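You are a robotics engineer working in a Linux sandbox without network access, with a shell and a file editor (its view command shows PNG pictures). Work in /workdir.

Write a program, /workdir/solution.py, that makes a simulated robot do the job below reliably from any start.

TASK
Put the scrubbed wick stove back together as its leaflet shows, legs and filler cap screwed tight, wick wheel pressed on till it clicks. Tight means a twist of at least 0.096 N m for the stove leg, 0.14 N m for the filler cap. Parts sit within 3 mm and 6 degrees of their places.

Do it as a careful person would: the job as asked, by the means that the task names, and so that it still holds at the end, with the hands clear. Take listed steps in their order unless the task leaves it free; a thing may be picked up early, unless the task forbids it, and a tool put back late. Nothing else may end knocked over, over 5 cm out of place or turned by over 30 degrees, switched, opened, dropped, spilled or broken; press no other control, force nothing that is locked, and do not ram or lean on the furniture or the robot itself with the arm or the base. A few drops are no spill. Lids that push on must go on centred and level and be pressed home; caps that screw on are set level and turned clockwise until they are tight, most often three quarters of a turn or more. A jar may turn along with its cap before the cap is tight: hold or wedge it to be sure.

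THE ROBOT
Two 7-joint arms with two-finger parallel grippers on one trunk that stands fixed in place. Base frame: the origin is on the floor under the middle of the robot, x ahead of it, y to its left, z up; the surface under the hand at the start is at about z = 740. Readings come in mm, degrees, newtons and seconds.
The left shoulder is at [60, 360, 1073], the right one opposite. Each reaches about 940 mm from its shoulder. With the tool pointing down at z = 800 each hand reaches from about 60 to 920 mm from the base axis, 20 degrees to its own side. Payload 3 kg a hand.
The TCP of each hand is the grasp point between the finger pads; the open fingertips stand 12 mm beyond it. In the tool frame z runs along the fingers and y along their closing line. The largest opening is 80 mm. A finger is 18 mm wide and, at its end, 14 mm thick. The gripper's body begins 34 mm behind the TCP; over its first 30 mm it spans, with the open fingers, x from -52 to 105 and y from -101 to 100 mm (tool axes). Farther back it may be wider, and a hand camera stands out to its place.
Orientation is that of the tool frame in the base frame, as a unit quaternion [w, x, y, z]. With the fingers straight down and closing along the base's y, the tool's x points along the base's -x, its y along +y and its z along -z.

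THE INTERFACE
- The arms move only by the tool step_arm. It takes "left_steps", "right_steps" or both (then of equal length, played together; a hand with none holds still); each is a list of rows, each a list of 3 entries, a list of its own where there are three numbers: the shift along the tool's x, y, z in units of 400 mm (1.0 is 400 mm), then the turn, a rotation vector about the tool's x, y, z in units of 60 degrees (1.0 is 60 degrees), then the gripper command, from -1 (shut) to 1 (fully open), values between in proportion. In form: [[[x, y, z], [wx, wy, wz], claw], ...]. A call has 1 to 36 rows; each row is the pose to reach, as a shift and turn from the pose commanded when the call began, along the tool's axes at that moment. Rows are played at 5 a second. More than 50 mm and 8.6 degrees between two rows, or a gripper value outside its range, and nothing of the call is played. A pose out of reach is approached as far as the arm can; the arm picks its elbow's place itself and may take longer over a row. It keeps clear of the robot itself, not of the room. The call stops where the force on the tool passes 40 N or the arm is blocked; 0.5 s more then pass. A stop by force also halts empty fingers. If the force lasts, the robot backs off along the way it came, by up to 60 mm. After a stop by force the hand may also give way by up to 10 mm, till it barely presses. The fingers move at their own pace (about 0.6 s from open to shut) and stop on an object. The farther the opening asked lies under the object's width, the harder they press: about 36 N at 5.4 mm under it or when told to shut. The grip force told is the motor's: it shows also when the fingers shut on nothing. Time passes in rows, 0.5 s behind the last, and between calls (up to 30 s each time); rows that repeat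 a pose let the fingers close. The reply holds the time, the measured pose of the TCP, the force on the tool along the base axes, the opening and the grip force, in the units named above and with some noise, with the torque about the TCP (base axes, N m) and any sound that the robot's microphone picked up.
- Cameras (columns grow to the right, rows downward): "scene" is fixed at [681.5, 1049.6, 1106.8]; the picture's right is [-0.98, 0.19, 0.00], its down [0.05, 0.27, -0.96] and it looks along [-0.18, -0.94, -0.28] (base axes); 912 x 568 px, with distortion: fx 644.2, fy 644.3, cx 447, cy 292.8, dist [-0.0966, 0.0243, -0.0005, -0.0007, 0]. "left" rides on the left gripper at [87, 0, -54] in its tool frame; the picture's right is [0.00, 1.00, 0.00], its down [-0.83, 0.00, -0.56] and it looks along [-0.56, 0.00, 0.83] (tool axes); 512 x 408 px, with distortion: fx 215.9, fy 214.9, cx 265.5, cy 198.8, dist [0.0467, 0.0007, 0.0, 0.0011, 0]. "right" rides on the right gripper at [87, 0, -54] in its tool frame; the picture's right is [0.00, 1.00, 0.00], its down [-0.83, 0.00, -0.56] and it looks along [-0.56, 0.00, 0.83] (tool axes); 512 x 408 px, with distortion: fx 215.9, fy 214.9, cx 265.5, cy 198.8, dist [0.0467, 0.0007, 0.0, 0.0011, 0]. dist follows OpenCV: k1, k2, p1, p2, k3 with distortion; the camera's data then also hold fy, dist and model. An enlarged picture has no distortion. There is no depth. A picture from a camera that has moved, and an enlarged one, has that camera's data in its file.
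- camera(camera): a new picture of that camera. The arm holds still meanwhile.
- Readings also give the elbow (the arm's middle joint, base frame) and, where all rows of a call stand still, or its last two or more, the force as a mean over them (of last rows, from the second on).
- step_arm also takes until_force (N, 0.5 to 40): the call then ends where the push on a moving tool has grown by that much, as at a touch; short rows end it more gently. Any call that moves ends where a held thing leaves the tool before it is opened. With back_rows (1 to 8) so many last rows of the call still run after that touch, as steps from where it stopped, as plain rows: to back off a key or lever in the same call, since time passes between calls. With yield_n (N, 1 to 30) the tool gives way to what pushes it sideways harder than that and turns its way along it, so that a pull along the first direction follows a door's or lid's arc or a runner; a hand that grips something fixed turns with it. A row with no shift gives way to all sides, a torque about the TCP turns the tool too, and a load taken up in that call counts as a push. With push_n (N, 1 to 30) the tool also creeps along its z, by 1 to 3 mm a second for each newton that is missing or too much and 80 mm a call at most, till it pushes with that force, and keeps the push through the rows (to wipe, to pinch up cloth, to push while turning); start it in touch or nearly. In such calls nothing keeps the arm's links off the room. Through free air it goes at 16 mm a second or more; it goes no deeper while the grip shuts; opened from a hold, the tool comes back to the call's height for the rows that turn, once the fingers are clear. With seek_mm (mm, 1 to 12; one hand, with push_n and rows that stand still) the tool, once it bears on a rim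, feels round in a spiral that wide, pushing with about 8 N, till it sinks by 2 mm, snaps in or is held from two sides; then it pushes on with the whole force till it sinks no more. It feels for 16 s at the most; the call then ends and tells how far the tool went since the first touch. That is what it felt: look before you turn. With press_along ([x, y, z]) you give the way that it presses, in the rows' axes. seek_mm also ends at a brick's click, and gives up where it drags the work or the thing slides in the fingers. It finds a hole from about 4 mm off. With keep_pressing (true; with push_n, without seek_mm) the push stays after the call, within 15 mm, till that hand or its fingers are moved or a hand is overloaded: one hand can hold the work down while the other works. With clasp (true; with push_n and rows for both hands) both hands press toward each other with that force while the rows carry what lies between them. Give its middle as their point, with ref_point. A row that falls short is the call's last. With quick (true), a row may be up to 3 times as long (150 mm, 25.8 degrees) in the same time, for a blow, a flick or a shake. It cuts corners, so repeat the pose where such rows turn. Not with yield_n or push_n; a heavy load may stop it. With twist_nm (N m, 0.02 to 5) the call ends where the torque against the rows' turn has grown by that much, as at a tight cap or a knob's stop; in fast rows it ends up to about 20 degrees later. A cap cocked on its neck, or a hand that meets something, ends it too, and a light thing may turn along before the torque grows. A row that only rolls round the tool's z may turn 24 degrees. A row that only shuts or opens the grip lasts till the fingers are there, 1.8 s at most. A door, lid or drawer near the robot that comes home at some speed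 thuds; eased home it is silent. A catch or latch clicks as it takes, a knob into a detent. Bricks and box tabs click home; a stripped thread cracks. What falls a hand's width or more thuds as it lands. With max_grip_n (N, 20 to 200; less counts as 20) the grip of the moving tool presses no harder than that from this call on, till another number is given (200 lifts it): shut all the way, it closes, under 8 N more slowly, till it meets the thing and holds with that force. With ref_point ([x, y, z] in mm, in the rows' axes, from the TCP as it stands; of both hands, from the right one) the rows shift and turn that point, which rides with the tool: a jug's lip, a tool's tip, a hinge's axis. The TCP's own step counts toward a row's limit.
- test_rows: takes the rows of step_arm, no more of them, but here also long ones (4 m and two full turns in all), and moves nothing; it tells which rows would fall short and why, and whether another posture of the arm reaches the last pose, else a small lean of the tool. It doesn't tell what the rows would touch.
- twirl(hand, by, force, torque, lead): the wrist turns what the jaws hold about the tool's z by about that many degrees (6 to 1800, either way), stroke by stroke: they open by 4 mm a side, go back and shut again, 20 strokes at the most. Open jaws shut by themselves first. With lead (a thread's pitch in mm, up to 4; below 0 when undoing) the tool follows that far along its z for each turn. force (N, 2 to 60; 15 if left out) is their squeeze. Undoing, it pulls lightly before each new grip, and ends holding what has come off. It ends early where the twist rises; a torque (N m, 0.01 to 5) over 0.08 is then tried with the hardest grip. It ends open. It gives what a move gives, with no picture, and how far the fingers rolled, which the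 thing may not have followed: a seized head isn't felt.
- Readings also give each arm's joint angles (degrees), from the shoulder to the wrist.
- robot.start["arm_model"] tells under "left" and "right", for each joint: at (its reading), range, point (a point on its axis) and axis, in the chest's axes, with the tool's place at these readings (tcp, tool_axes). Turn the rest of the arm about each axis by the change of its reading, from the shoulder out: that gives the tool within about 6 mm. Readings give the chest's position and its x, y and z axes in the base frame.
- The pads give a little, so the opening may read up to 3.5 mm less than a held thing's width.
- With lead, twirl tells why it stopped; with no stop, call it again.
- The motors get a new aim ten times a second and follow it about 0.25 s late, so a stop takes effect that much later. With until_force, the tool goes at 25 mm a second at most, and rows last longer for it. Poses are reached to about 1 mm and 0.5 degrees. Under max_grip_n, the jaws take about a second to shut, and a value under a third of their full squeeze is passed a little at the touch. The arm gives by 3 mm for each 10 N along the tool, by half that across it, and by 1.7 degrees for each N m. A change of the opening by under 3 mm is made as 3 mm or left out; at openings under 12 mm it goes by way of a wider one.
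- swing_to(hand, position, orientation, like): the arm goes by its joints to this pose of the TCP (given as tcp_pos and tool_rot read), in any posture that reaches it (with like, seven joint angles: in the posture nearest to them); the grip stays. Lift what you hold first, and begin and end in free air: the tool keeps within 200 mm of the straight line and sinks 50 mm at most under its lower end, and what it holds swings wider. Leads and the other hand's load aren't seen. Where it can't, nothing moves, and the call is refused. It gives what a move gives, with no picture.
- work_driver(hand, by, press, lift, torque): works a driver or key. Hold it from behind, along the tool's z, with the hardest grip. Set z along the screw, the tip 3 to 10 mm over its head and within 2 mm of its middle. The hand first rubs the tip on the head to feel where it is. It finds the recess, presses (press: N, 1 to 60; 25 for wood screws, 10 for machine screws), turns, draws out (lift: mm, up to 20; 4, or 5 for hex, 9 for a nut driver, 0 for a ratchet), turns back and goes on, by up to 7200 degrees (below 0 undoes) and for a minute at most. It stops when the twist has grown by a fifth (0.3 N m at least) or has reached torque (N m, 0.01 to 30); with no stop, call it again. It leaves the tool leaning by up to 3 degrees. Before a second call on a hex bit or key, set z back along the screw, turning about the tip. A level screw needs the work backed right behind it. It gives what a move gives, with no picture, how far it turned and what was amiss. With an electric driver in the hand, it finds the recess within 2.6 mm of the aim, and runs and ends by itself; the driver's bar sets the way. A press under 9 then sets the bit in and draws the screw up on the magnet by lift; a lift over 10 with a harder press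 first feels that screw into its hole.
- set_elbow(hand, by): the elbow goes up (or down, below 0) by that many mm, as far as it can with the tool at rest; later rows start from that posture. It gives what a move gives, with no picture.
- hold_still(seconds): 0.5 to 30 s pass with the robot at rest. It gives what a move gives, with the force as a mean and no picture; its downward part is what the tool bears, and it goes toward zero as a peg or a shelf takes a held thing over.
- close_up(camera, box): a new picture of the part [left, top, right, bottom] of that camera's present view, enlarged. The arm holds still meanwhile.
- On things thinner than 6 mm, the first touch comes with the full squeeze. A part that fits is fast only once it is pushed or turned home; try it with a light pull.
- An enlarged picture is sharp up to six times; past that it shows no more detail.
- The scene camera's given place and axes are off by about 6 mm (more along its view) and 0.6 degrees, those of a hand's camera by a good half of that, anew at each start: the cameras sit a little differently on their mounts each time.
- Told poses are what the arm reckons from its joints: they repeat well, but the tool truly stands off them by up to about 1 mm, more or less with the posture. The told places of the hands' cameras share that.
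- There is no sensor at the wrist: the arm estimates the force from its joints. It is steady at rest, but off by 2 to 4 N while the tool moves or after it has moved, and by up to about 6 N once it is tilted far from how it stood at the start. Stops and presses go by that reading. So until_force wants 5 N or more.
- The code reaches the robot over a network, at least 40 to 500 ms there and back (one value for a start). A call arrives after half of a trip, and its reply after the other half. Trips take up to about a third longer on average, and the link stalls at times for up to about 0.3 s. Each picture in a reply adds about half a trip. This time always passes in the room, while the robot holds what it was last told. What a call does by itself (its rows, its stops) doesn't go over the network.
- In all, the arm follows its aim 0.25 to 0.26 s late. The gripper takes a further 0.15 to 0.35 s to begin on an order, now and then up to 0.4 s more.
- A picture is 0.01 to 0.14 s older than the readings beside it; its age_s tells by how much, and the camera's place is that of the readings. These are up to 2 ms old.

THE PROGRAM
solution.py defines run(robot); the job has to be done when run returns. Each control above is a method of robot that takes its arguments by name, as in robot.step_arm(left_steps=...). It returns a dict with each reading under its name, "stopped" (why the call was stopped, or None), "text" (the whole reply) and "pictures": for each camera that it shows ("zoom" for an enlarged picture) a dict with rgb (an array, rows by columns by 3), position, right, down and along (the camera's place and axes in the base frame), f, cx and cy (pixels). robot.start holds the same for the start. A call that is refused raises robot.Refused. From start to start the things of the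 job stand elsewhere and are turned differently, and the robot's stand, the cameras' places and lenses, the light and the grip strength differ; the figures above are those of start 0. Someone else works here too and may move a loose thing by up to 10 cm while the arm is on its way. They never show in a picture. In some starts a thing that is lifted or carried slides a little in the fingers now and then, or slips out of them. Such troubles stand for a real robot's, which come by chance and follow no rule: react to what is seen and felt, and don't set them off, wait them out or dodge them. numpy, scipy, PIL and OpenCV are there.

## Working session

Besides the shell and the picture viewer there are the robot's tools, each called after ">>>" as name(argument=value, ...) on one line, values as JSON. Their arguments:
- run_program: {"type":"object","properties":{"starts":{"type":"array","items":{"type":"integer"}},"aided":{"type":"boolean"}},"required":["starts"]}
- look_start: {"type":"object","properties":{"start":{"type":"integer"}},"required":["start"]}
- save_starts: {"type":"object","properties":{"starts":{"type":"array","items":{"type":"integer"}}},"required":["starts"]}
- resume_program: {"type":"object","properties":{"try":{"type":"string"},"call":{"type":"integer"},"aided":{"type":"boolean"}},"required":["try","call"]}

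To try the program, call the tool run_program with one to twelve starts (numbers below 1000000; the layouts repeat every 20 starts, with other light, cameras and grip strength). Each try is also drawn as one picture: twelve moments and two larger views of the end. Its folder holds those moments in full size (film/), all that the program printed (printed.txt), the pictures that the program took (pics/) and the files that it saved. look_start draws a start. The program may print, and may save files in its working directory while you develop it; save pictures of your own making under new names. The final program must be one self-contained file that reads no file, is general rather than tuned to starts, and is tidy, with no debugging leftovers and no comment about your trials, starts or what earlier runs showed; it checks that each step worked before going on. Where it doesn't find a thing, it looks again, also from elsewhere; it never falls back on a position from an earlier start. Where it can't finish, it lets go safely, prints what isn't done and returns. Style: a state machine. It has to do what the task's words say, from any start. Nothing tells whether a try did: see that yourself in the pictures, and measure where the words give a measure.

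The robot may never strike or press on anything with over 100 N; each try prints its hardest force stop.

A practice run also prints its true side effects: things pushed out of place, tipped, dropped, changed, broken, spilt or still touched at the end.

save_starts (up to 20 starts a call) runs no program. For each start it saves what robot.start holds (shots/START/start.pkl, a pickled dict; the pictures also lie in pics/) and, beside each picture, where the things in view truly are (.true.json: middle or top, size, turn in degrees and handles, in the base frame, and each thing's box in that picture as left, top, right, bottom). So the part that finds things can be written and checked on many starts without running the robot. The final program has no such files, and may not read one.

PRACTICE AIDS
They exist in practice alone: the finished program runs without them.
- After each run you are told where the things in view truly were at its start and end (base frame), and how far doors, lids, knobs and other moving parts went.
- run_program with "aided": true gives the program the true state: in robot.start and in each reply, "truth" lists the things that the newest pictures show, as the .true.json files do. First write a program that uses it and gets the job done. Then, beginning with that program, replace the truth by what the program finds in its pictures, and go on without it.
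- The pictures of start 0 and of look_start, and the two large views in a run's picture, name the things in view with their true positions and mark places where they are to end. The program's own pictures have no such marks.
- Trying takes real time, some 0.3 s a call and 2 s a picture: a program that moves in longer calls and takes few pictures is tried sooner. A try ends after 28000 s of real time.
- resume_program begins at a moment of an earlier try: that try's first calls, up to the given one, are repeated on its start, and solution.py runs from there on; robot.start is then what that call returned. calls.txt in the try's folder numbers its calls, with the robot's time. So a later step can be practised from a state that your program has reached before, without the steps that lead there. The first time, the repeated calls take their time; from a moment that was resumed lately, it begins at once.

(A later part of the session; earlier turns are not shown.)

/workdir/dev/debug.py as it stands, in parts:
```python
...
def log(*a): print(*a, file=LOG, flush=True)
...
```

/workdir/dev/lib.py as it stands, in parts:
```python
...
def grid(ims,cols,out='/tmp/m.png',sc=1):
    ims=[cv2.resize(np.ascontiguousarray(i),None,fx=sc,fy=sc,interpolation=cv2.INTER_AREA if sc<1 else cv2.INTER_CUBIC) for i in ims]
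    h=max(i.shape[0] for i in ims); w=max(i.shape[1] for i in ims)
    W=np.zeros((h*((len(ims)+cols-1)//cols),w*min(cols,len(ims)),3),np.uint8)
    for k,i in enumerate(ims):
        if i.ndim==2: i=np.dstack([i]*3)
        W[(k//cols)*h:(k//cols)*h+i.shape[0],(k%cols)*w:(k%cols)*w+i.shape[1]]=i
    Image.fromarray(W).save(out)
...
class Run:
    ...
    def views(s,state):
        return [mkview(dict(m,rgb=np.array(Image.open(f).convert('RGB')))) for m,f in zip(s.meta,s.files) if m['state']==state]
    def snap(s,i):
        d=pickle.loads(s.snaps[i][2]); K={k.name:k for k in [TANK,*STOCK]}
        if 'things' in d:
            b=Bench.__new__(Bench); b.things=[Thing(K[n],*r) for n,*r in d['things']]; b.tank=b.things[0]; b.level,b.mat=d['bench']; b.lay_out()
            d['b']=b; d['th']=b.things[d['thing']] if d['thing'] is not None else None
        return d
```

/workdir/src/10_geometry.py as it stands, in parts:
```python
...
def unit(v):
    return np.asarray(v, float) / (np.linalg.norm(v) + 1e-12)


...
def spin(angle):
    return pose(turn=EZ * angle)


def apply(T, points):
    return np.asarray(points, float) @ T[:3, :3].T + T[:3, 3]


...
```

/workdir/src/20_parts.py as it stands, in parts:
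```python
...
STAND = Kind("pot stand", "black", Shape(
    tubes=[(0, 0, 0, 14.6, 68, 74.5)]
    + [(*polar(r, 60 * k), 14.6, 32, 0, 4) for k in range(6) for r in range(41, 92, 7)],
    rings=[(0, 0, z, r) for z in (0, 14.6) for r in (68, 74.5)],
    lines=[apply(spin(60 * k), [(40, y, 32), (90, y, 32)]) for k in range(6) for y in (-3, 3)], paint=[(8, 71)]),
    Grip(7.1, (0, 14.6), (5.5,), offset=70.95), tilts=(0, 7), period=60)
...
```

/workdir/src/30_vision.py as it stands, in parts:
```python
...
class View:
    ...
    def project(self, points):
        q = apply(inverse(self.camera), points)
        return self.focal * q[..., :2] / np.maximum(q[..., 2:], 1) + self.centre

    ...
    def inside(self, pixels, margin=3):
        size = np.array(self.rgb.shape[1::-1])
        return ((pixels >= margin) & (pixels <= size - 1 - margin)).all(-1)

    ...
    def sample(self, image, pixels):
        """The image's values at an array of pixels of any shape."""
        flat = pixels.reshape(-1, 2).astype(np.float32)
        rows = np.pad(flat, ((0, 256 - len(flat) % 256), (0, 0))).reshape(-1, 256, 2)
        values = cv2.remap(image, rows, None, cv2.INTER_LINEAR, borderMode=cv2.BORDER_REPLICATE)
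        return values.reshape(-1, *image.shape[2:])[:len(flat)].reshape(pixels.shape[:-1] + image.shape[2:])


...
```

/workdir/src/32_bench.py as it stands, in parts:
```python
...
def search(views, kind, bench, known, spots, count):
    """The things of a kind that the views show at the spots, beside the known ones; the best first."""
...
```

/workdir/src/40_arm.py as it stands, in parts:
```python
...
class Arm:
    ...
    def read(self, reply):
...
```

View /tmp/m.png

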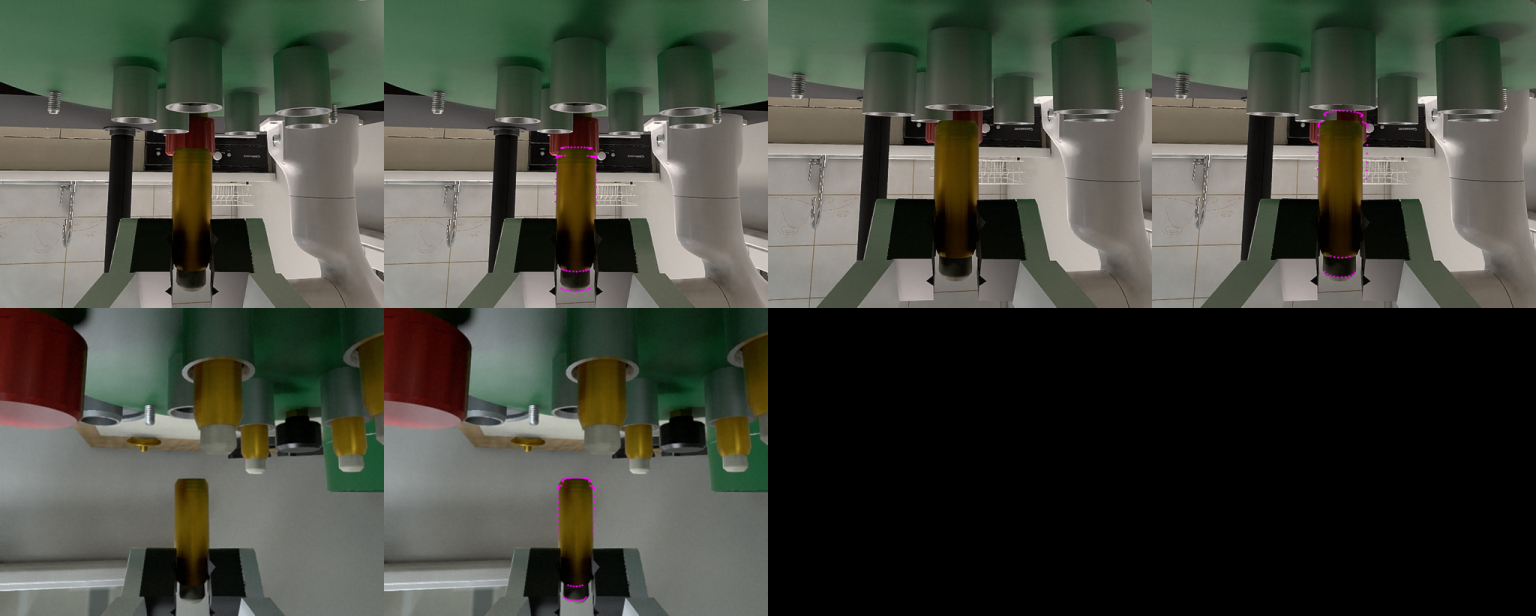

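```bash
cd /workdir && python - <<'E'
import re,glob,numpy as np
for f in sorted(glob.glob('runs/01[678]*/log.txt')):
    st=''
    for l in open(f):
        if l.startswith('['): st=l.strip()
        m=re.search(r'in hand: shift \[(.*)\] turn \[(.*)\] support (.*)',l)
        if m:
            s,t=[np.array(x.split(),float) for x in m.groups()[:2]]
            if (np.linalg.norm(s)>2.6 or np.linalg.norm(t)>3) and '016' not in f: print(f[5:-8],st.split(' ',4)[0],st.split(' ',4)[4],s,t,m.group(3))
        if 'left the tool' in l and '#' in l: print('   ',f[5:-8],st,l.strip()[:90])
E
```

```text
017_start3 [87] CARRY pot stand [1.75 0.5  2.56] [-0.93  0.08  1.27] 0.60
017_start5 [14] CARRY leg [ 8.55  1.01 -1.21] [-0.53  3.33 -0.05] 0.69
    017_start8 [57] #285 t876 r1568 CARRY jacket #286 step_arm {} p[683.2, -142.3, 986.5] F[0.8, 1.3, 0.9] w0.0 stopped in row 5 (right han
017_start8 [59] CARRY jacket [33.36  0.54 -0.22] [-0.29 20.26  0.11] 0.37
017_start8 [60] SEAT jacket [19.68  0.5   2.08] [-0.24  9.87  0.2 ] 0.52
018_start101 [72] CARRY wick holder [-2.1   0.08  3.52] [-0.2   0.01 -0.  ] 0.95
018_start101 [124] SEAT wide sleeve [-0.03 -1.22  8.84] [0.71 0.02 0.06] 0.74
    018_start101 [157] #653 t1867 r2736 CARRY pot stand #654 step_arm {} p[595.3, -222.1, 994.9] F[0.1, 0.7, 0.4] w0.0 heard: thud | stopped in ro
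    018_start101 [164] #701 t1985 r2849 CARRY pot stand #702 step_arm {} p[590.1, -315.7, 881.1] F[1.2, -0.3, -1.2] w0.0 stopped in row 4 (right h
    018_start101 [171] #752 t2107 r2966 CARRY pot stand #753 step_arm {} p[583.1, -325.1, 987.2] F[1.8, 0.1, 0.0] w0.0 stopped in row 7 (right han
018_start103 [15] SEAT wick wheel [-1.91  0.2   5.16] [ -0.56 -11.19   0.05] 0.80
018_start103 [123] CARRY wick holder [ 4.66  0.2  -5.78] [-0.39 15.39 -0.07] 0.81
018_start105 [132] CARRY wide sleeve [-0.45  1.48  2.41] [-1.07  0.28 -0.18] 0.95
018_start105 [170] CARRY pot stand [2.21 0.37 2.06] [-0.76  0.4   1.81] 0.66
018_start107 [152] CARRY top plate [ 0.83 -0.02  2.77] [-0.14  1.78  0.57] 0.64
    018_start107 [159] #625 t1748 r2755 PICK pot stand #633 step_arm {'until_force': 18} p[732.2, -360.5, 790.2] F[0.4, 0.3, -1.7] w0.0 stopped i
018_start107 [166] CARRY pot stand [1.34 0.27 2.5 ] [-0.3   0.53  1.32] 0.46
018_start108 [14] CARRY wick wheel [ 0.76 -0.45  0.15] [ 0.44  3.41 -0.  ] 0.84
018_start108 [33] SEAT wick holder [ 8.74  0.48 -7.87] [-0.78 16.22 -0.14] 0.87
```

```bash
cd /workdir && cat > /tmp/p10.py <<'E'
exec(open('/workdir/dev/lib.py').read())
R=Run('018_start107'); ims=[]
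for i,(n,st,_) in enumerate(R.snaps[:-1]):
    d=R.snap(i+1)
    if i>155 and st in('LOCATE','PICK','SEAT','VERIFY') and d['th'].kind is STAND: ims+=[v.rgb for v in R.views(i)]; print(i,st)
grid([ims[k] for k in (0,1,2,-3,-2,-1)],3,sc=1)
E
python /tmp/p10.py; awk '$1>=668 && $1<=690' runs/018_start107/all.txt | cut -c1-170
```

```text
157 LOCATE
159 PICK
163 LOCATE
165 PICK
167 SEAT
169 VERIFY
668 step_arm left 16 {} t 1854.8 real 2857 [450.5, 364.9, 1281.8] [0.3, 1.0, -0.3] [-0.16, 0.15, -0.17] 79.9 [5.2, -28.4, -4.2, 115.9, -2.2, 92.5, 1.1] None
669 step_arm right 13 {} t 1858.5 real 2860 [679.7, -427.9, 951.1] [-0.1, 0.1, 1.7] [-0.07, 0.05, 0.09] 79.9 [-7.1, 26.7, 1.3, 97.3, -1.9, 68.0, -4.7] None
671 step_arm right 23 {} t 1864.5 real 2864 [741.4, -453.9, 952.8] [-2.2, 1.4, -1.4] [-0.13, -0.25, 0.08] 79.9 [-23.8, 28.1, 19.1, 101.7, -22.4, 43.6, -132.5] None
672 set_elbow right 0 {'hand': 'right', 'by': 8.52} t 1866.0 real 2865 [741.5, -453.4, 952.5] [1.2, 1.5, -1.0] [-0.13, 0.19, 0.24] 79.9 [-10.9, 26.7, 4.6, 102.2, -12.8, 4
675 step_arm right 25 {} t 1874.5 real 2873 [730.9, -360.8, 937.5] [0.0, -0.1, 0.9] [0.03, 0.07, 0.22] 17.3 [14.0, 30.1, -16.3, 97.7, 10.2, 53.4, 7.4] None
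676 step_arm right 27 {'until_force': 12} t 1880.8 real 2877 [730.8, -360.9, 809.5] [-0.6, -0.5, 0.6] [0.11, 0.17, 0.25] 17.3 [11.7, 42.3, -13.0, 98.1, 13.4, 41.0, 5.8] N
678 step_arm right 3 {'until_force': 12} t 1882.8 real 2878 [731.4, -360.5, 802.1] [-0.9, 0.7, 1.5] [0.02, -0.02, 0.31] 17.3 [11.7, 43.4, -13.0, 97.2, 13.3, 41.1, 6.0] No
679 step_arm right 9 {'until_force': 12} t 1885.5 real 2880 [732.0, -360.3, 766.7] [-1.0, 1.2, 1.0] [-0.19, 0.1, 0.22] 17.3 [10.8, 47.6, -11.9, 95.7, 13.9, 38.5, 5.2] Non
680 step_arm right 2 {'until_force': 12} t 1886.7 real 2881 [731.8, -360.5, 766.8] [-0.5, 1.7, -0.3] [-0.2, 0.13, 0.2] 17.3 [10.8, 47.4, -11.8, 96.2, 14.2, 37.7, 5.4] Non
681 step_arm right 4 {} t 1888.8 real 2887 [732.0, -360.5, 766.7] [0.5, 1.2, 0.4] [-0.25, 0.21, 0.36] 7.8 [10.7, 47.4, -11.8, 96.1, 14.1, 37.7, 5.1] None
682 step_arm right 7 {'until_force': 18} t 1891.0 real 2893 [731.7, -359.8, 791.6] [-0.2, -0.5, -5.0] [0.42, 0.1, 0.0] 7.8 [11.1, 44.4, -12.2, 97.3, 13.7, 39.5, 5.7] None
683 step_arm right 22 {} t 1896.3 real 2898 [539.4, 4.8, 994.4] [-1.6, 0.8, -3.1] [0.14, -0.3, 0.09] 7.8 [41.0, 13.6, -3.9, 112.6, 0.9, 53.5, 66.6] None
684 step_arm right 4 {'until_force': 12} t 1898.0 real 2900 [541.9, 5.8, 982.1] [-1.0, -0.5, -1.5] [0.36, -0.15, 0.06] 7.8 [41.0, 15.1, -3.9, 112.3, 0.9, 52.8, 67.5] None
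686 step_arm right 2 {'until_force': 12} t 1901.0 real 2905 [540.4, 6.3, 984.3] [0.2, 0.5, -3.4] [0.35, 0.08, -0.01] 7.8 [40.9, 14.9, -3.7, 112.1, 0.5, 53.2, 65.9] None
687 step_arm right 5 {'until_force': 12} t 1902.9 real 2908 [541.2, 6.0, 967.6] [-0.6, 0.9, -0.6] [0.28, 0.1, 0.13] 7.8 [43.6, 16.3, -6.5, 113.1, 1.2, 50.9, 65.6] None
689 step_arm right 2 {'until_force': 12} t 1905.1 real 2916 [540.0, 6.5, 965.2] [-1.3, 0.4, -2.7] [0.4, -0.1, 0.26] 7.8 [43.5, 16.6, -6.3, 112.8, 1.3, 51.3, 64.5] None
690 step_arm right 4 {'until_force': 7} t 1906.8 real 2923 [540.1, 6.7, 960.1] [-1.4, 0.7, -0.6] [0.13, -0.02, 0.17] 7.8 [43.5, 17.3, -6.3, 112.5, 1.0, 51.6, 64.9] None
```

View /tmp/m.png

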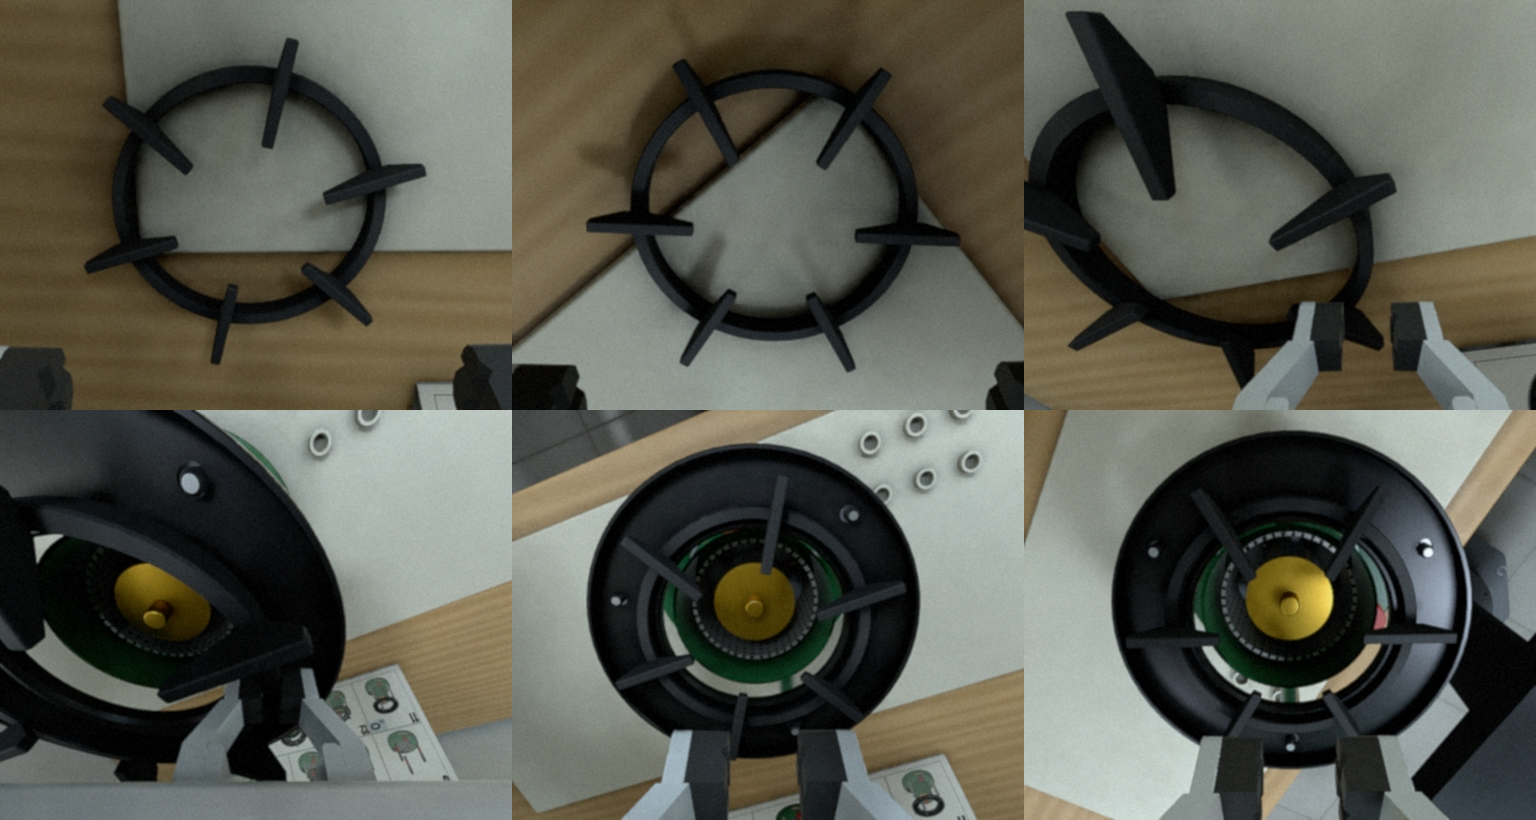

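```bash
cd /workdir && cat > /tmp/p10.py <<'E'
exec(open('/workdir/dev/lib.py').read())
R=Run('018_start107'); ims=[]
for i in (157,159,163):
    d=R.snap(i+1); T=d['th'].pose
    for v in R.views(i):
        eye=apply(inverse(T),v.eye)
        best=sorted([(k,s) for k in range(6) for s in(-1,1)],key=lambda ks:-ks[1]*unit(apply(spin(-60*ks[0]),eye)-(65,0,25))[1]*v.inside(v.project(apply(T@spin(60*ks[0]),(65,0,25.)))))[:2]
        for k,s in best:
            r,z=np.meshgrid(np.arange(30,100,.2),np.arange(40,0,-.2))
            P=apply(T@spin(60*k),np.stack([r,0*r+3*s,z],-1))
            im=np.clip((v.sample(v.rgb.astype(np.float32),v.project(P))/255)**.5*300,0,255).astype(np.uint8)
            for rr in (40,50,60,70,80,90): im[::6,int((rr-30)/.2)]=(255,0,0)
            for zz in (10,20,30): im[int((40-zz)/.2),::6]=(255,0,0)
            ims.append(im)
grid(ims[:8],4,sc=1)
E
python /tmp/p10.py
```

```text
(no output)
```

View /tmp/m.png

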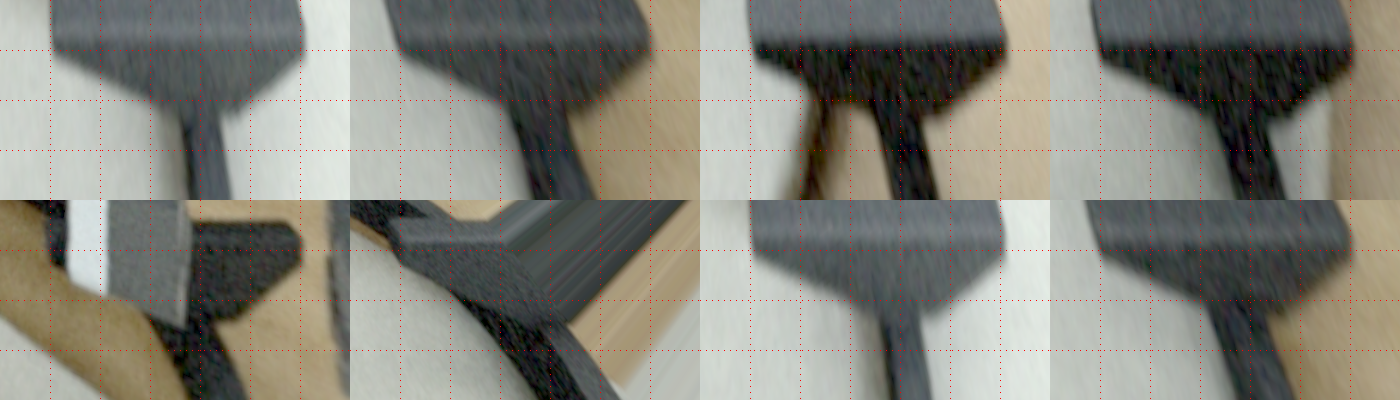

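```bash
cd /workdir && ls && wc -l src/*.py dev/*.py && cat src/10_geometry.py src/20_parts.py
```

```text
all.txt
dev
log.txt
pics
runs
shots
solution.py
src
start0
    96 src/10_geometry.py
   235 src/20_parts.py
   282 src/30_vision.py
   290 src/32_bench.py
    55 src/35_kinematics.py
   163 src/40_arm.py
   187 src/50_plan.py
   458 src/60_job.py
    44 dev/base.py
    11 dev/build.py
    33 dev/collect.py
   100 dev/debug.py
     2 dev/ed.py
    15 dev/exp1.py
    27 dev/exp2.py
    50 dev/exp_head.py
    40 dev/lib.py
    88 dev/meas.py
    12 dev/mont.py
     6 dev/prof.py
     8 dev/show.py
    16 dev/t1.py
    20 dev/t10.py
    27 dev/t11.py
    11 dev/t12.py
    22 dev/t13.py
     3 dev/t14.py
    20 dev/t2.py
    33 dev/t3.py
    26 dev/t4.py
    12 dev/t5.py
    11 dev/t6.py
    21 dev/t7.py
    23 dev/t8.py
     5 dev/t9.py
    37 dev/tplan.py
    26 dev/tsearch.py
    40 dev/tune.py
  2555 total
"""Reassembles a wick stove in the order of its leaflet.

Each hand camera is calibrated on the tank.  A state machine then takes the parts one by one:
find, pick, measure in the hand, seat, fasten, verify.  All parts are bodies of revolution, so one
model (a few tubes and their edges) serves for finding, measuring and collision checks.
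Units are mm, degrees and newtons; poses are 4 x 4 matrices in the base frame.
"""
import re
from contextlib import suppress
from copy import copy
from dataclasses import dataclass, field, replace
from enum import Enum, auto
from itertools import product, takewhile

import cv2
import numpy as np
from numpy.linalg import inv as inverse
from scipy import ndimage
from scipy.spatial.transform import Rotation

# ------------------------------------------------------------------------------------- geometry

EX, EY, EZ = np.eye(3)


def unit(v):
    return np.asarray(v, float) / (np.linalg.norm(v) + 1e-12)


def pose(shift=(0, 0, 0), turn=(0, 0, 0)):
    """Pose from a position and a rotation vector."""
    T = np.eye(4)
    T[:3, :3] = cv2.Rodrigues(np.radians(np.asarray(turn, float)))[0]
    T[:3, 3] = shift
    return T


def spin(angle):
    return pose(turn=EZ * angle)


def apply(T, points):
    return np.asarray(points, float) @ T[:3, :3].T + T[:3, 3]


def turn_of(T):
    return Rotation.from_matrix(T[:3, :3]).as_rotvec(degrees=True)


def raised(T, height):
    return pose(EZ * height) @ T


def placed(T, position):
    out = T.copy()
    out[:3, 3] = position
    return out


def turned(T, turn, about):
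    """T turned by a rotation vector of the base frame about a point."""
    return pose(about, turn) @ pose(-np.asarray(about, float)) @ T


def swing(a, b):
    """The shortest rotation vector that takes direction a to direction b."""
    normal = np.cross(a, b)
    if np.linalg.norm(normal) < 1e-6:
        normal = np.cross(a, EX if abs(a[0]) < 0.9 else EY)
    return unit(normal) * angle_between(a, b)


def angle_between(a, b):
    return float(np.degrees(np.arccos(np.clip(unit(a) @ unit(b), -1, 1))))


def heading(v):
    return float(np.degrees(np.arctan2(v[1], v[0])))


def wrap(angle, period=360):
    return (angle + period / 2) % period - period / 2


def polar(radius, angle):
    return radius * np.cos(np.radians(angle)), radius * np.sin(np.radians(angle))


def hand_pose(position, yaw=0.0, pitch=0.0):
    """Fingers down and camera toward the robot, then pitched (above 0 lifts the camera) and yawed."""
    return pose(position, EZ * yaw) @ pose(turn=EY * (180 + pitch))


def yaw_of(T):
    """The yaw of a hand's pose, whichever way it leans."""
    return np.degrees(np.arctan2(-T[..., 1, 0] - T[..., 0, 1], T[..., 1, 1] - T[..., 0, 0]))


# ---------------------------------------------------------------------------------------- parts


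def circle(x, y, z, radius, count):
    angles = np.arange(count) * 360 / count
    return np.column_stack([*polar(radius, angles), 0 * angles]) + (x, y, z)


@dataclass(eq=False)
class Shape:
    """A body in its own frame: origin in the middle of its foot, z along its axis."""
    tubes: list                                 # solid: x, y, bottom, top, inner and outer radius
    rings: list                                 # circular edges: x, y, z, radius
    bevels: list = field(default_factory=list)  # circles that show only in the outline: z, radius
    walls: list = field(default_factory=list)   # cylinder outlines: bottom, top, radius (and x, y)
    lines: list = field(default_factory=list)   # straight edges: two end points
    paint: list = field(default_factory=list)   # circles that show its colour: z, radius

    def __post_init__(self):
        self.tubes = np.array(self.tubes, float)
        self.height = self.tubes[:, 3].max()
        self.radius = (np.hypot(self.tubes[:, 0], self.tubes[:, 1]) + self.tubes[:, 5]).max()
        self.middle = EZ * self.height / 2
        points, tangents = [], []
        for x, y, z, r in [(0, 0, *bevel) for bevel in self.bevels] + self.rings:
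            spokes = circle(0, 0, 0, 1, int(np.clip(2 * r + 20, 24, 120)))
            points.append(r * spokes + (x, y, z))
            tangents.append(np.cross(EZ, spokes))
        for a, b in self.lines:
            points.append(np.linspace(a, b, 10))
            tangents.append(np.tile(unit(np.subtract(b, a)), (10, 1)))
        self.points, self.tangents = np.vstack(points), np.vstack(tangents)
        self.soft = slice(sum(map(len, points[:len(self.bevels)])))
        self.painted = np.vstack([np.zeros((0, 3))] + [circle(0, 0, z, r, int(min(1 + 1.5 * r, 10))) for z, r in self.paint])
        self.halo = circle(*self.middle, self.radius + 6, 16)
        self.hull = np.vstack([circle(x, y, z, outer, 16 if outer > 5 else 1)
                               for x, y, z0, z1, _, outer in self.tubes for z in (z0, z1)])
        self.surface = np.vstack([circle(x, y, z, r, int(9 * r) + 1) for x, y, z0, z1, inner, outer in self.tubes
                                  for r, z in self.section(z0, z1, inner, outer)])

    @staticmethod
    def section(z0, z1, inner, outer):
        """Radii and heights, under a millimetre apart, round the section of a tube."""
        radii, heights = (np.linspace(a, b, int((b - a) / 0.7) + 2) for a, b in ((inner, outer), (z0, z1)))
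        return [*product(radii, (z0, z1)), *product([outer], heights)]

    def edges(self, eye):
        """Points and tangents of the edges that can be seen from eye."""
        points, tangents = [self.points], [self.tangents]
        for z0, z1, r, *centre in self.walls:
            centre = np.array(centre or (0, 0))
            reach = np.linalg.norm(eye[:2] - centre)
            if reach > r * 1.05:
                z = np.linspace(z0, z1, int(np.clip((z1 - z0) / 2, 6, 20)))
                for side in (-1, 1):
                    x, y = centre + polar(r, heading(eye[:2] - centre) + side * np.degrees(np.arccos(r / reach)))
                    points.append(np.stack([x + 0 * z, y + 0 * z, z], 1))
                    tangents.append(np.tile(EZ, (len(z), 1)))
        points, tangents = np.vstack(points), np.vstack(tangents)
        seen = ~self.hides(points, eye)
        if self.bevels:
            seen[self.soft] = self.beside(points[self.soft], eye)
        return points[seen], tangents[seen]

    def beside(self, points, eye):
        """Whether each point is seen neither behind nor in front of the body."""
        return ~self.hides(2 * points - eye, eye)

    def hides(self, points, eye, skin=0.3):
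        """Whether the body lies between each point and eye."""
        x, y, z0, z1, inner, outer = self.tubes.T[:, :, None]
        dx, dy, dz = (eye - points).T
        dz = np.where(abs(dz) < 1e-6, 1e-6, dz)
        px, py = points[:, 0] - x, points[:, 1] - y
        enter, leave = (z0 + skin - points[:, 2]) / dz, (z1 - skin - points[:, 2]) / dz
        t0, t1 = np.clip(np.minimum(enter, leave), 0, 1), np.clip(np.maximum(enter, leave), 0, 1)
        nearest = np.clip(-(px * dx + py * dy) / (dx * dx + dy * dy + 1e-9), t0, t1)
        r0, r1, least = (np.hypot(px + t * dx, py + t * dy) for t in (t0, t1, nearest))
        meets_wall = (np.maximum(r0, r1) > inner + skin) | (inner == 0)
        return ((t1 > t0) & (least < outer - skin) & meets_wall).any(0)


def sleeve_shape(inner, outer, height):
    return Shape(tubes=[(0, 0, 0, height, inner, outer)],
                 rings=[(0, 0, z, r) for z in (0, height) for r in (inner, outer)],
                 walls=[(2, height - 2, outer)], paint=[(height * k, inner) for k in (0.25, 0.7)])


@dataclass
class Grip:
    """How the pads take a part: across its axis or, with an offset, across its wall."""
    width: float
    band: tuple                 # the heights between which the pads may press
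    tips: tuple                 # heights to try for the fingertips
    offset: float = 0


@dataclass(eq=False)
class Kind:
    """What is known of a sort of part."""
    name: str
    tint: str
    shape: Shape
    grip: Grip = None
    tilts: tuple = (0,)         # how it may rest, in degrees from upright, the usual ways first
    period: float = 0           # the yaw after which it looks the same; 0 if it is round
    wick: float = 0             # the height at which it is white; 0 if it has no wick


MAT_THICKNESS = 10.0
TANK_TOP = 52.0
TANK_SHOULDER = [(TANK_TOP, 101.8), (45.4, 104.3), (32, 105.2)]
WICK_TUBES = [polar(37, 30 + 60 * k) for k in range(6)]
STUDS = [polar(90, 120 * k) for k in range(3)]
NECK = polar(83, 180)
SPINDLE = polar(84, -60)

TANK = Kind("tank", "green", Shape(
    tubes=[(0, 0, 0, z, 0, r) for z, r in TANK_SHOULDER] + [(*NECK, TANK_TOP, 66, 8.5, 11)]
    + [(*SPINDLE, TANK_TOP, 56, 0, 6.5), (*SPINDLE, TANK_TOP, 66, 0, 2.95)]
    + [(*c, TANK_TOP, 72, 6.5, 9.15) for c in WICK_TUBES] + [(*c, TANK_TOP, 63, 0, 2.8) for c in STUDS],
    rings=[(*NECK, 66.1, 10.95), (*SPINDLE, 67, 1.95)] + [(*c, 72, 9.15) for c in WICK_TUBES]
    + [(*c, 62.9, 2.2) for c in STUDS], bevels=TANK_SHOULDER,
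    walls=[(57, 64.5, 2.95, *SPINDLE)] + [(54, 62, 2.8, *c) for c in STUDS]))
SOCKET = Kind("socket on the mat", "grey", Shape(
    tubes=[(0, 0, 0, 10, 7, 10)], rings=[(0, 0, 10, 7), (0, 0, 10, 10)], paint=[(6, 3)]))

STRAINER = Kind("fuel strainer", "blue", Shape(
    tubes=[(0, 0, 0, 11.6, 0, 7.4), (0, 0, 11.6, 22.3, 6.7, 10.73)],
    rings=[(0, 0, 22.3, 6.7), (0, 0, 21.5, 10.7), (0, 0, 11.6, 10.7), (0, 0, 0.3, 7)],
    walls=[(12, 21, 10.73), (1, 11, 7.4)], paint=[(4, 0), (8, 0), (17, 8)]),
    Grip(21.5, (11.6, 22.3), (12.5,)), tilts=(0, 73, 20, 95, 180))
WHEEL = Kind("wick wheel", "glossy", Shape(
    tubes=[(0, 0, 0, 4.2, 0, 6.9), (0, 0, 4.2, 5, 0, 12), (0, 0, 5, 18, 0, 12.8), (0, 0, 18, 19.7, 0, 11)],
    rings=[], bevels=[(0, 6.9), (4.2, 12), (5, 12.8), (18, 12.8), (19.7, 11)],
    walls=[(5.5, 17.5, 12.8), (0.5, 3.7, 6.9)], paint=[(2, 0), (7, 10), (16, 10)]),
    Grip(25.6, (5, 18), (1, 5)), tilts=(0, 90, 30, 60, 155, 180))
CAP = Kind("filler cap", "red", Shape(
    tubes=[(0, 0, 0, 23, 0, 15.55), (0, 0, 23, 24, 0, 14.7)],
    rings=[(0, 0, 24, 14.7), (0, 0, 0, 15.3)], walls=[(2, 22, 15.7)], paint=[(4, 12), (20, 12)]),
    Grip(31.4, (0, 23), (7,)), tilts=(0, 25, 90, 180))
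HOLDER = Kind("wick holder", "brass", Shape(
    tubes=[(0, 0, 0, 2.5, 0, 4.6), (0, 0, 2.5, 33.4, 0, 6), (0, 0, 33.4, 39, 0, 4.5), (0, 0, 39, 40, 0, 3.4)],
    rings=[(0, 0, 39, 4.5), (0, 0, 34, 4.5)], bevels=[(0, 4.6), (2.5, 6), (33.4, 6)],
    walls=[(3, 33, 6), (35, 38.5, 4.5)], paint=[(z, 3.3) for z in (8, 15, 22)]),
    Grip(12, (2.5, 33.4), (10, 17, 20, 25)), tilts=(90, 0, 75, 105), wick=37.5)
TROUGH = Kind("wick trough", "steel", Shape(
    tubes=[(0, 0, 0, 4.3, 19, 64.2), (0, 0, 0, 12.5, 51.6, 53.4), (0, 0, 0, 14, 19, 24.3),
           (0, 0, 0, 24.4, 18.9, 21.9)],
    rings=[(0, 0, 4.3, 64.2), (0, 0, 12.5, 51.6), (0, 0, 12.5, 53.4), (0, 0, 24.4, 18.9), (0, 0, 24.4, 21.9)]
    + [(*c, 4.4, 6.9) for c in WICK_TUBES], paint=[(4.3, 47), (4.3, 60)]),
    Grip(48.6, (4.3, 20), (7,)), tilts=(0, 8), period=60)
LEG = Kind("leg", "steel", Shape(
    tubes=[(0, 0, 0, 94, 0, 8), (0, 0, 94, 135, 0, 8.9), (0, 0, 135, 142, 0, 3.95), (0, 0, 142, 146, 0, 2.6)],
    rings=[(0, 0, 135, 8.2), (0, 0, 135, 3.95), (0, 0, 146, 2.5)], bevels=[(0, 8)],
    walls=[(3, 45, 8), (48, 88, 8), (97, 133, 8.9), (136, 141, 3.95)],
    paint=[(135, 6)] + [(z, 0) for z in range(5, 120, 6)]),
    Grip(17.9, (0, 135), (114,)), tilts=(0, 90))
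NARROW_SLEEVE = Kind("narrow sleeve", "grey", sleeve_shape(26, 28.5, 70),
                     Grip(57, (0, 70), (54, 59)), tilts=(0, 18, 90))
WIDE_SLEEVE = Kind("wide sleeve", "grey", sleeve_shape(46.5, 49, 72),
                   Grip(3.4, (0, 72), (57, 61), offset=47.3), tilts=(0, 10))
JACKET = Kind("jacket", "green", sleeve_shape(56.4, 58.9, 96.3),
              Grip(3.2, (0, 96), (79, 84), offset=57.3), tilts=(0, 8))
SPREADER = Kind("flame spreader", "brass", Shape(
    tubes=[(0, 0, 0, 7.6, 0, 24), (0, 0, 7.6, 10, 0, 31), (0, 0, 10, 25, 0, 7)],
    rings=[(0, 0, 7.6, 31), (0, 0, 10, 31), (0, 0, 25, 6.3)], walls=[(11, 24, 7)], paint=[(10, 14), (10, 27)]),
    Grip(14, (10, 25), (12.5,)), tilts=(0, 20))
PLATE = Kind("top plate", "black", Shape(
    tubes=[(0, 0, 0, 2.7, 61.25, 106.8), (0, 0, 0, 14.6, 104.3, 106.8), (0, 0, 0, 7, 61.25, 64)],
    rings=[(0, 0, z, 106.8) for z in (0, 14.6)] + [(0, 0, z, 61.25) for z in (0, 7)]
    + [(*c, 2.7, 4.9) for c in STUDS], paint=[(3, 67), (3, 100)]),
    Grip(46.2, (0, 12), (1,), offset=83.7), tilts=(0, 5), period=120)
STAND = Kind("pot stand", "black", Shape(
    tubes=[(0, 0, 0, 14.6, 68, 74.5)]
    + [(*polar(r, 60 * k), 14.6, 32, 0, 4) for k in range(6) for r in range(41, 92, 7)],
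    rings=[(0, 0, z, r) for z in (0, 14.6) for r in (68, 74.5)],
    lines=[apply(spin(60 * k), [(40, y, 32), (90, y, 32)]) for k in range(6) for y in (-3, 3)], paint=[(8, 71)]),
    Grip(7.1, (0, 14.6), (5.5,), offset=70.95), tilts=(0, 7), period=60)

# What lies about at first, in the order of the search: large things, which may hide others, come first.
STOCK = {PLATE: 1, JACKET: 1, STAND: 1, TROUGH: 1, WIDE_SLEEVE: 1, NARROW_SLEEVE: 1, SPREADER: 1,
         CAP: 1, STRAINER: 1, LEG: 3, WHEEL: 1, HOLDER: 6, SOCKET: 6}


@dataclass
class Step:
    """One step of the leaflet; places are in the tank's frame."""
    kind: Kind
    height: float               # of the part's foot when it is home
    spots: list = field(default_factory=lambda: [(0, 0)])
    yaw: float = 0
    proud: float = 0.5          # how far above its home the part is fastened or let go
    torque: float = 0           # N m to screw it on with
    pitch: float = 0            # of its thread
    clicks: bool = False


LEAFLET = [
    Step(STRAINER, 55, [NECK]),
    Step(WHEEL, 56, [SPINDLE], proud=2, clicks=True),
    Step(CAP, 57, [NECK], proud=4, torque=0.2, pitch=2),
    Step(HOLDER, 52, WICK_TUBES, proud=5),
    Step(TROUGH, 72),
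    Step(LEG, 52, STUDS, proud=6.5, torque=0.14, pitch=1),
    Step(NARROW_SLEEVE, 76.3),
    Step(WIDE_SLEEVE, 76.3),
    Step(JACKET, 76.3),
    Step(SPREADER, 138.7),
    Step(PLATE, 187.2),
    Step(STAND, 189.9, yaw=30, proud=1),
]


@dataclass(eq=False)
class Thing:
    kind: Kind
    pose: np.ndarray
    likeness: float = 0.0       # how well the pictures confirmed it
    seated: bool = False
    tries: int = 0

    @property
    def shape(self):
        return self.kind.shape

    @property
    def middle(self):
        return apply(self.pose, self.shape.middle)

    @property
    def tilt(self):
        return angle_between(self.pose[:3, 2], EZ)
```

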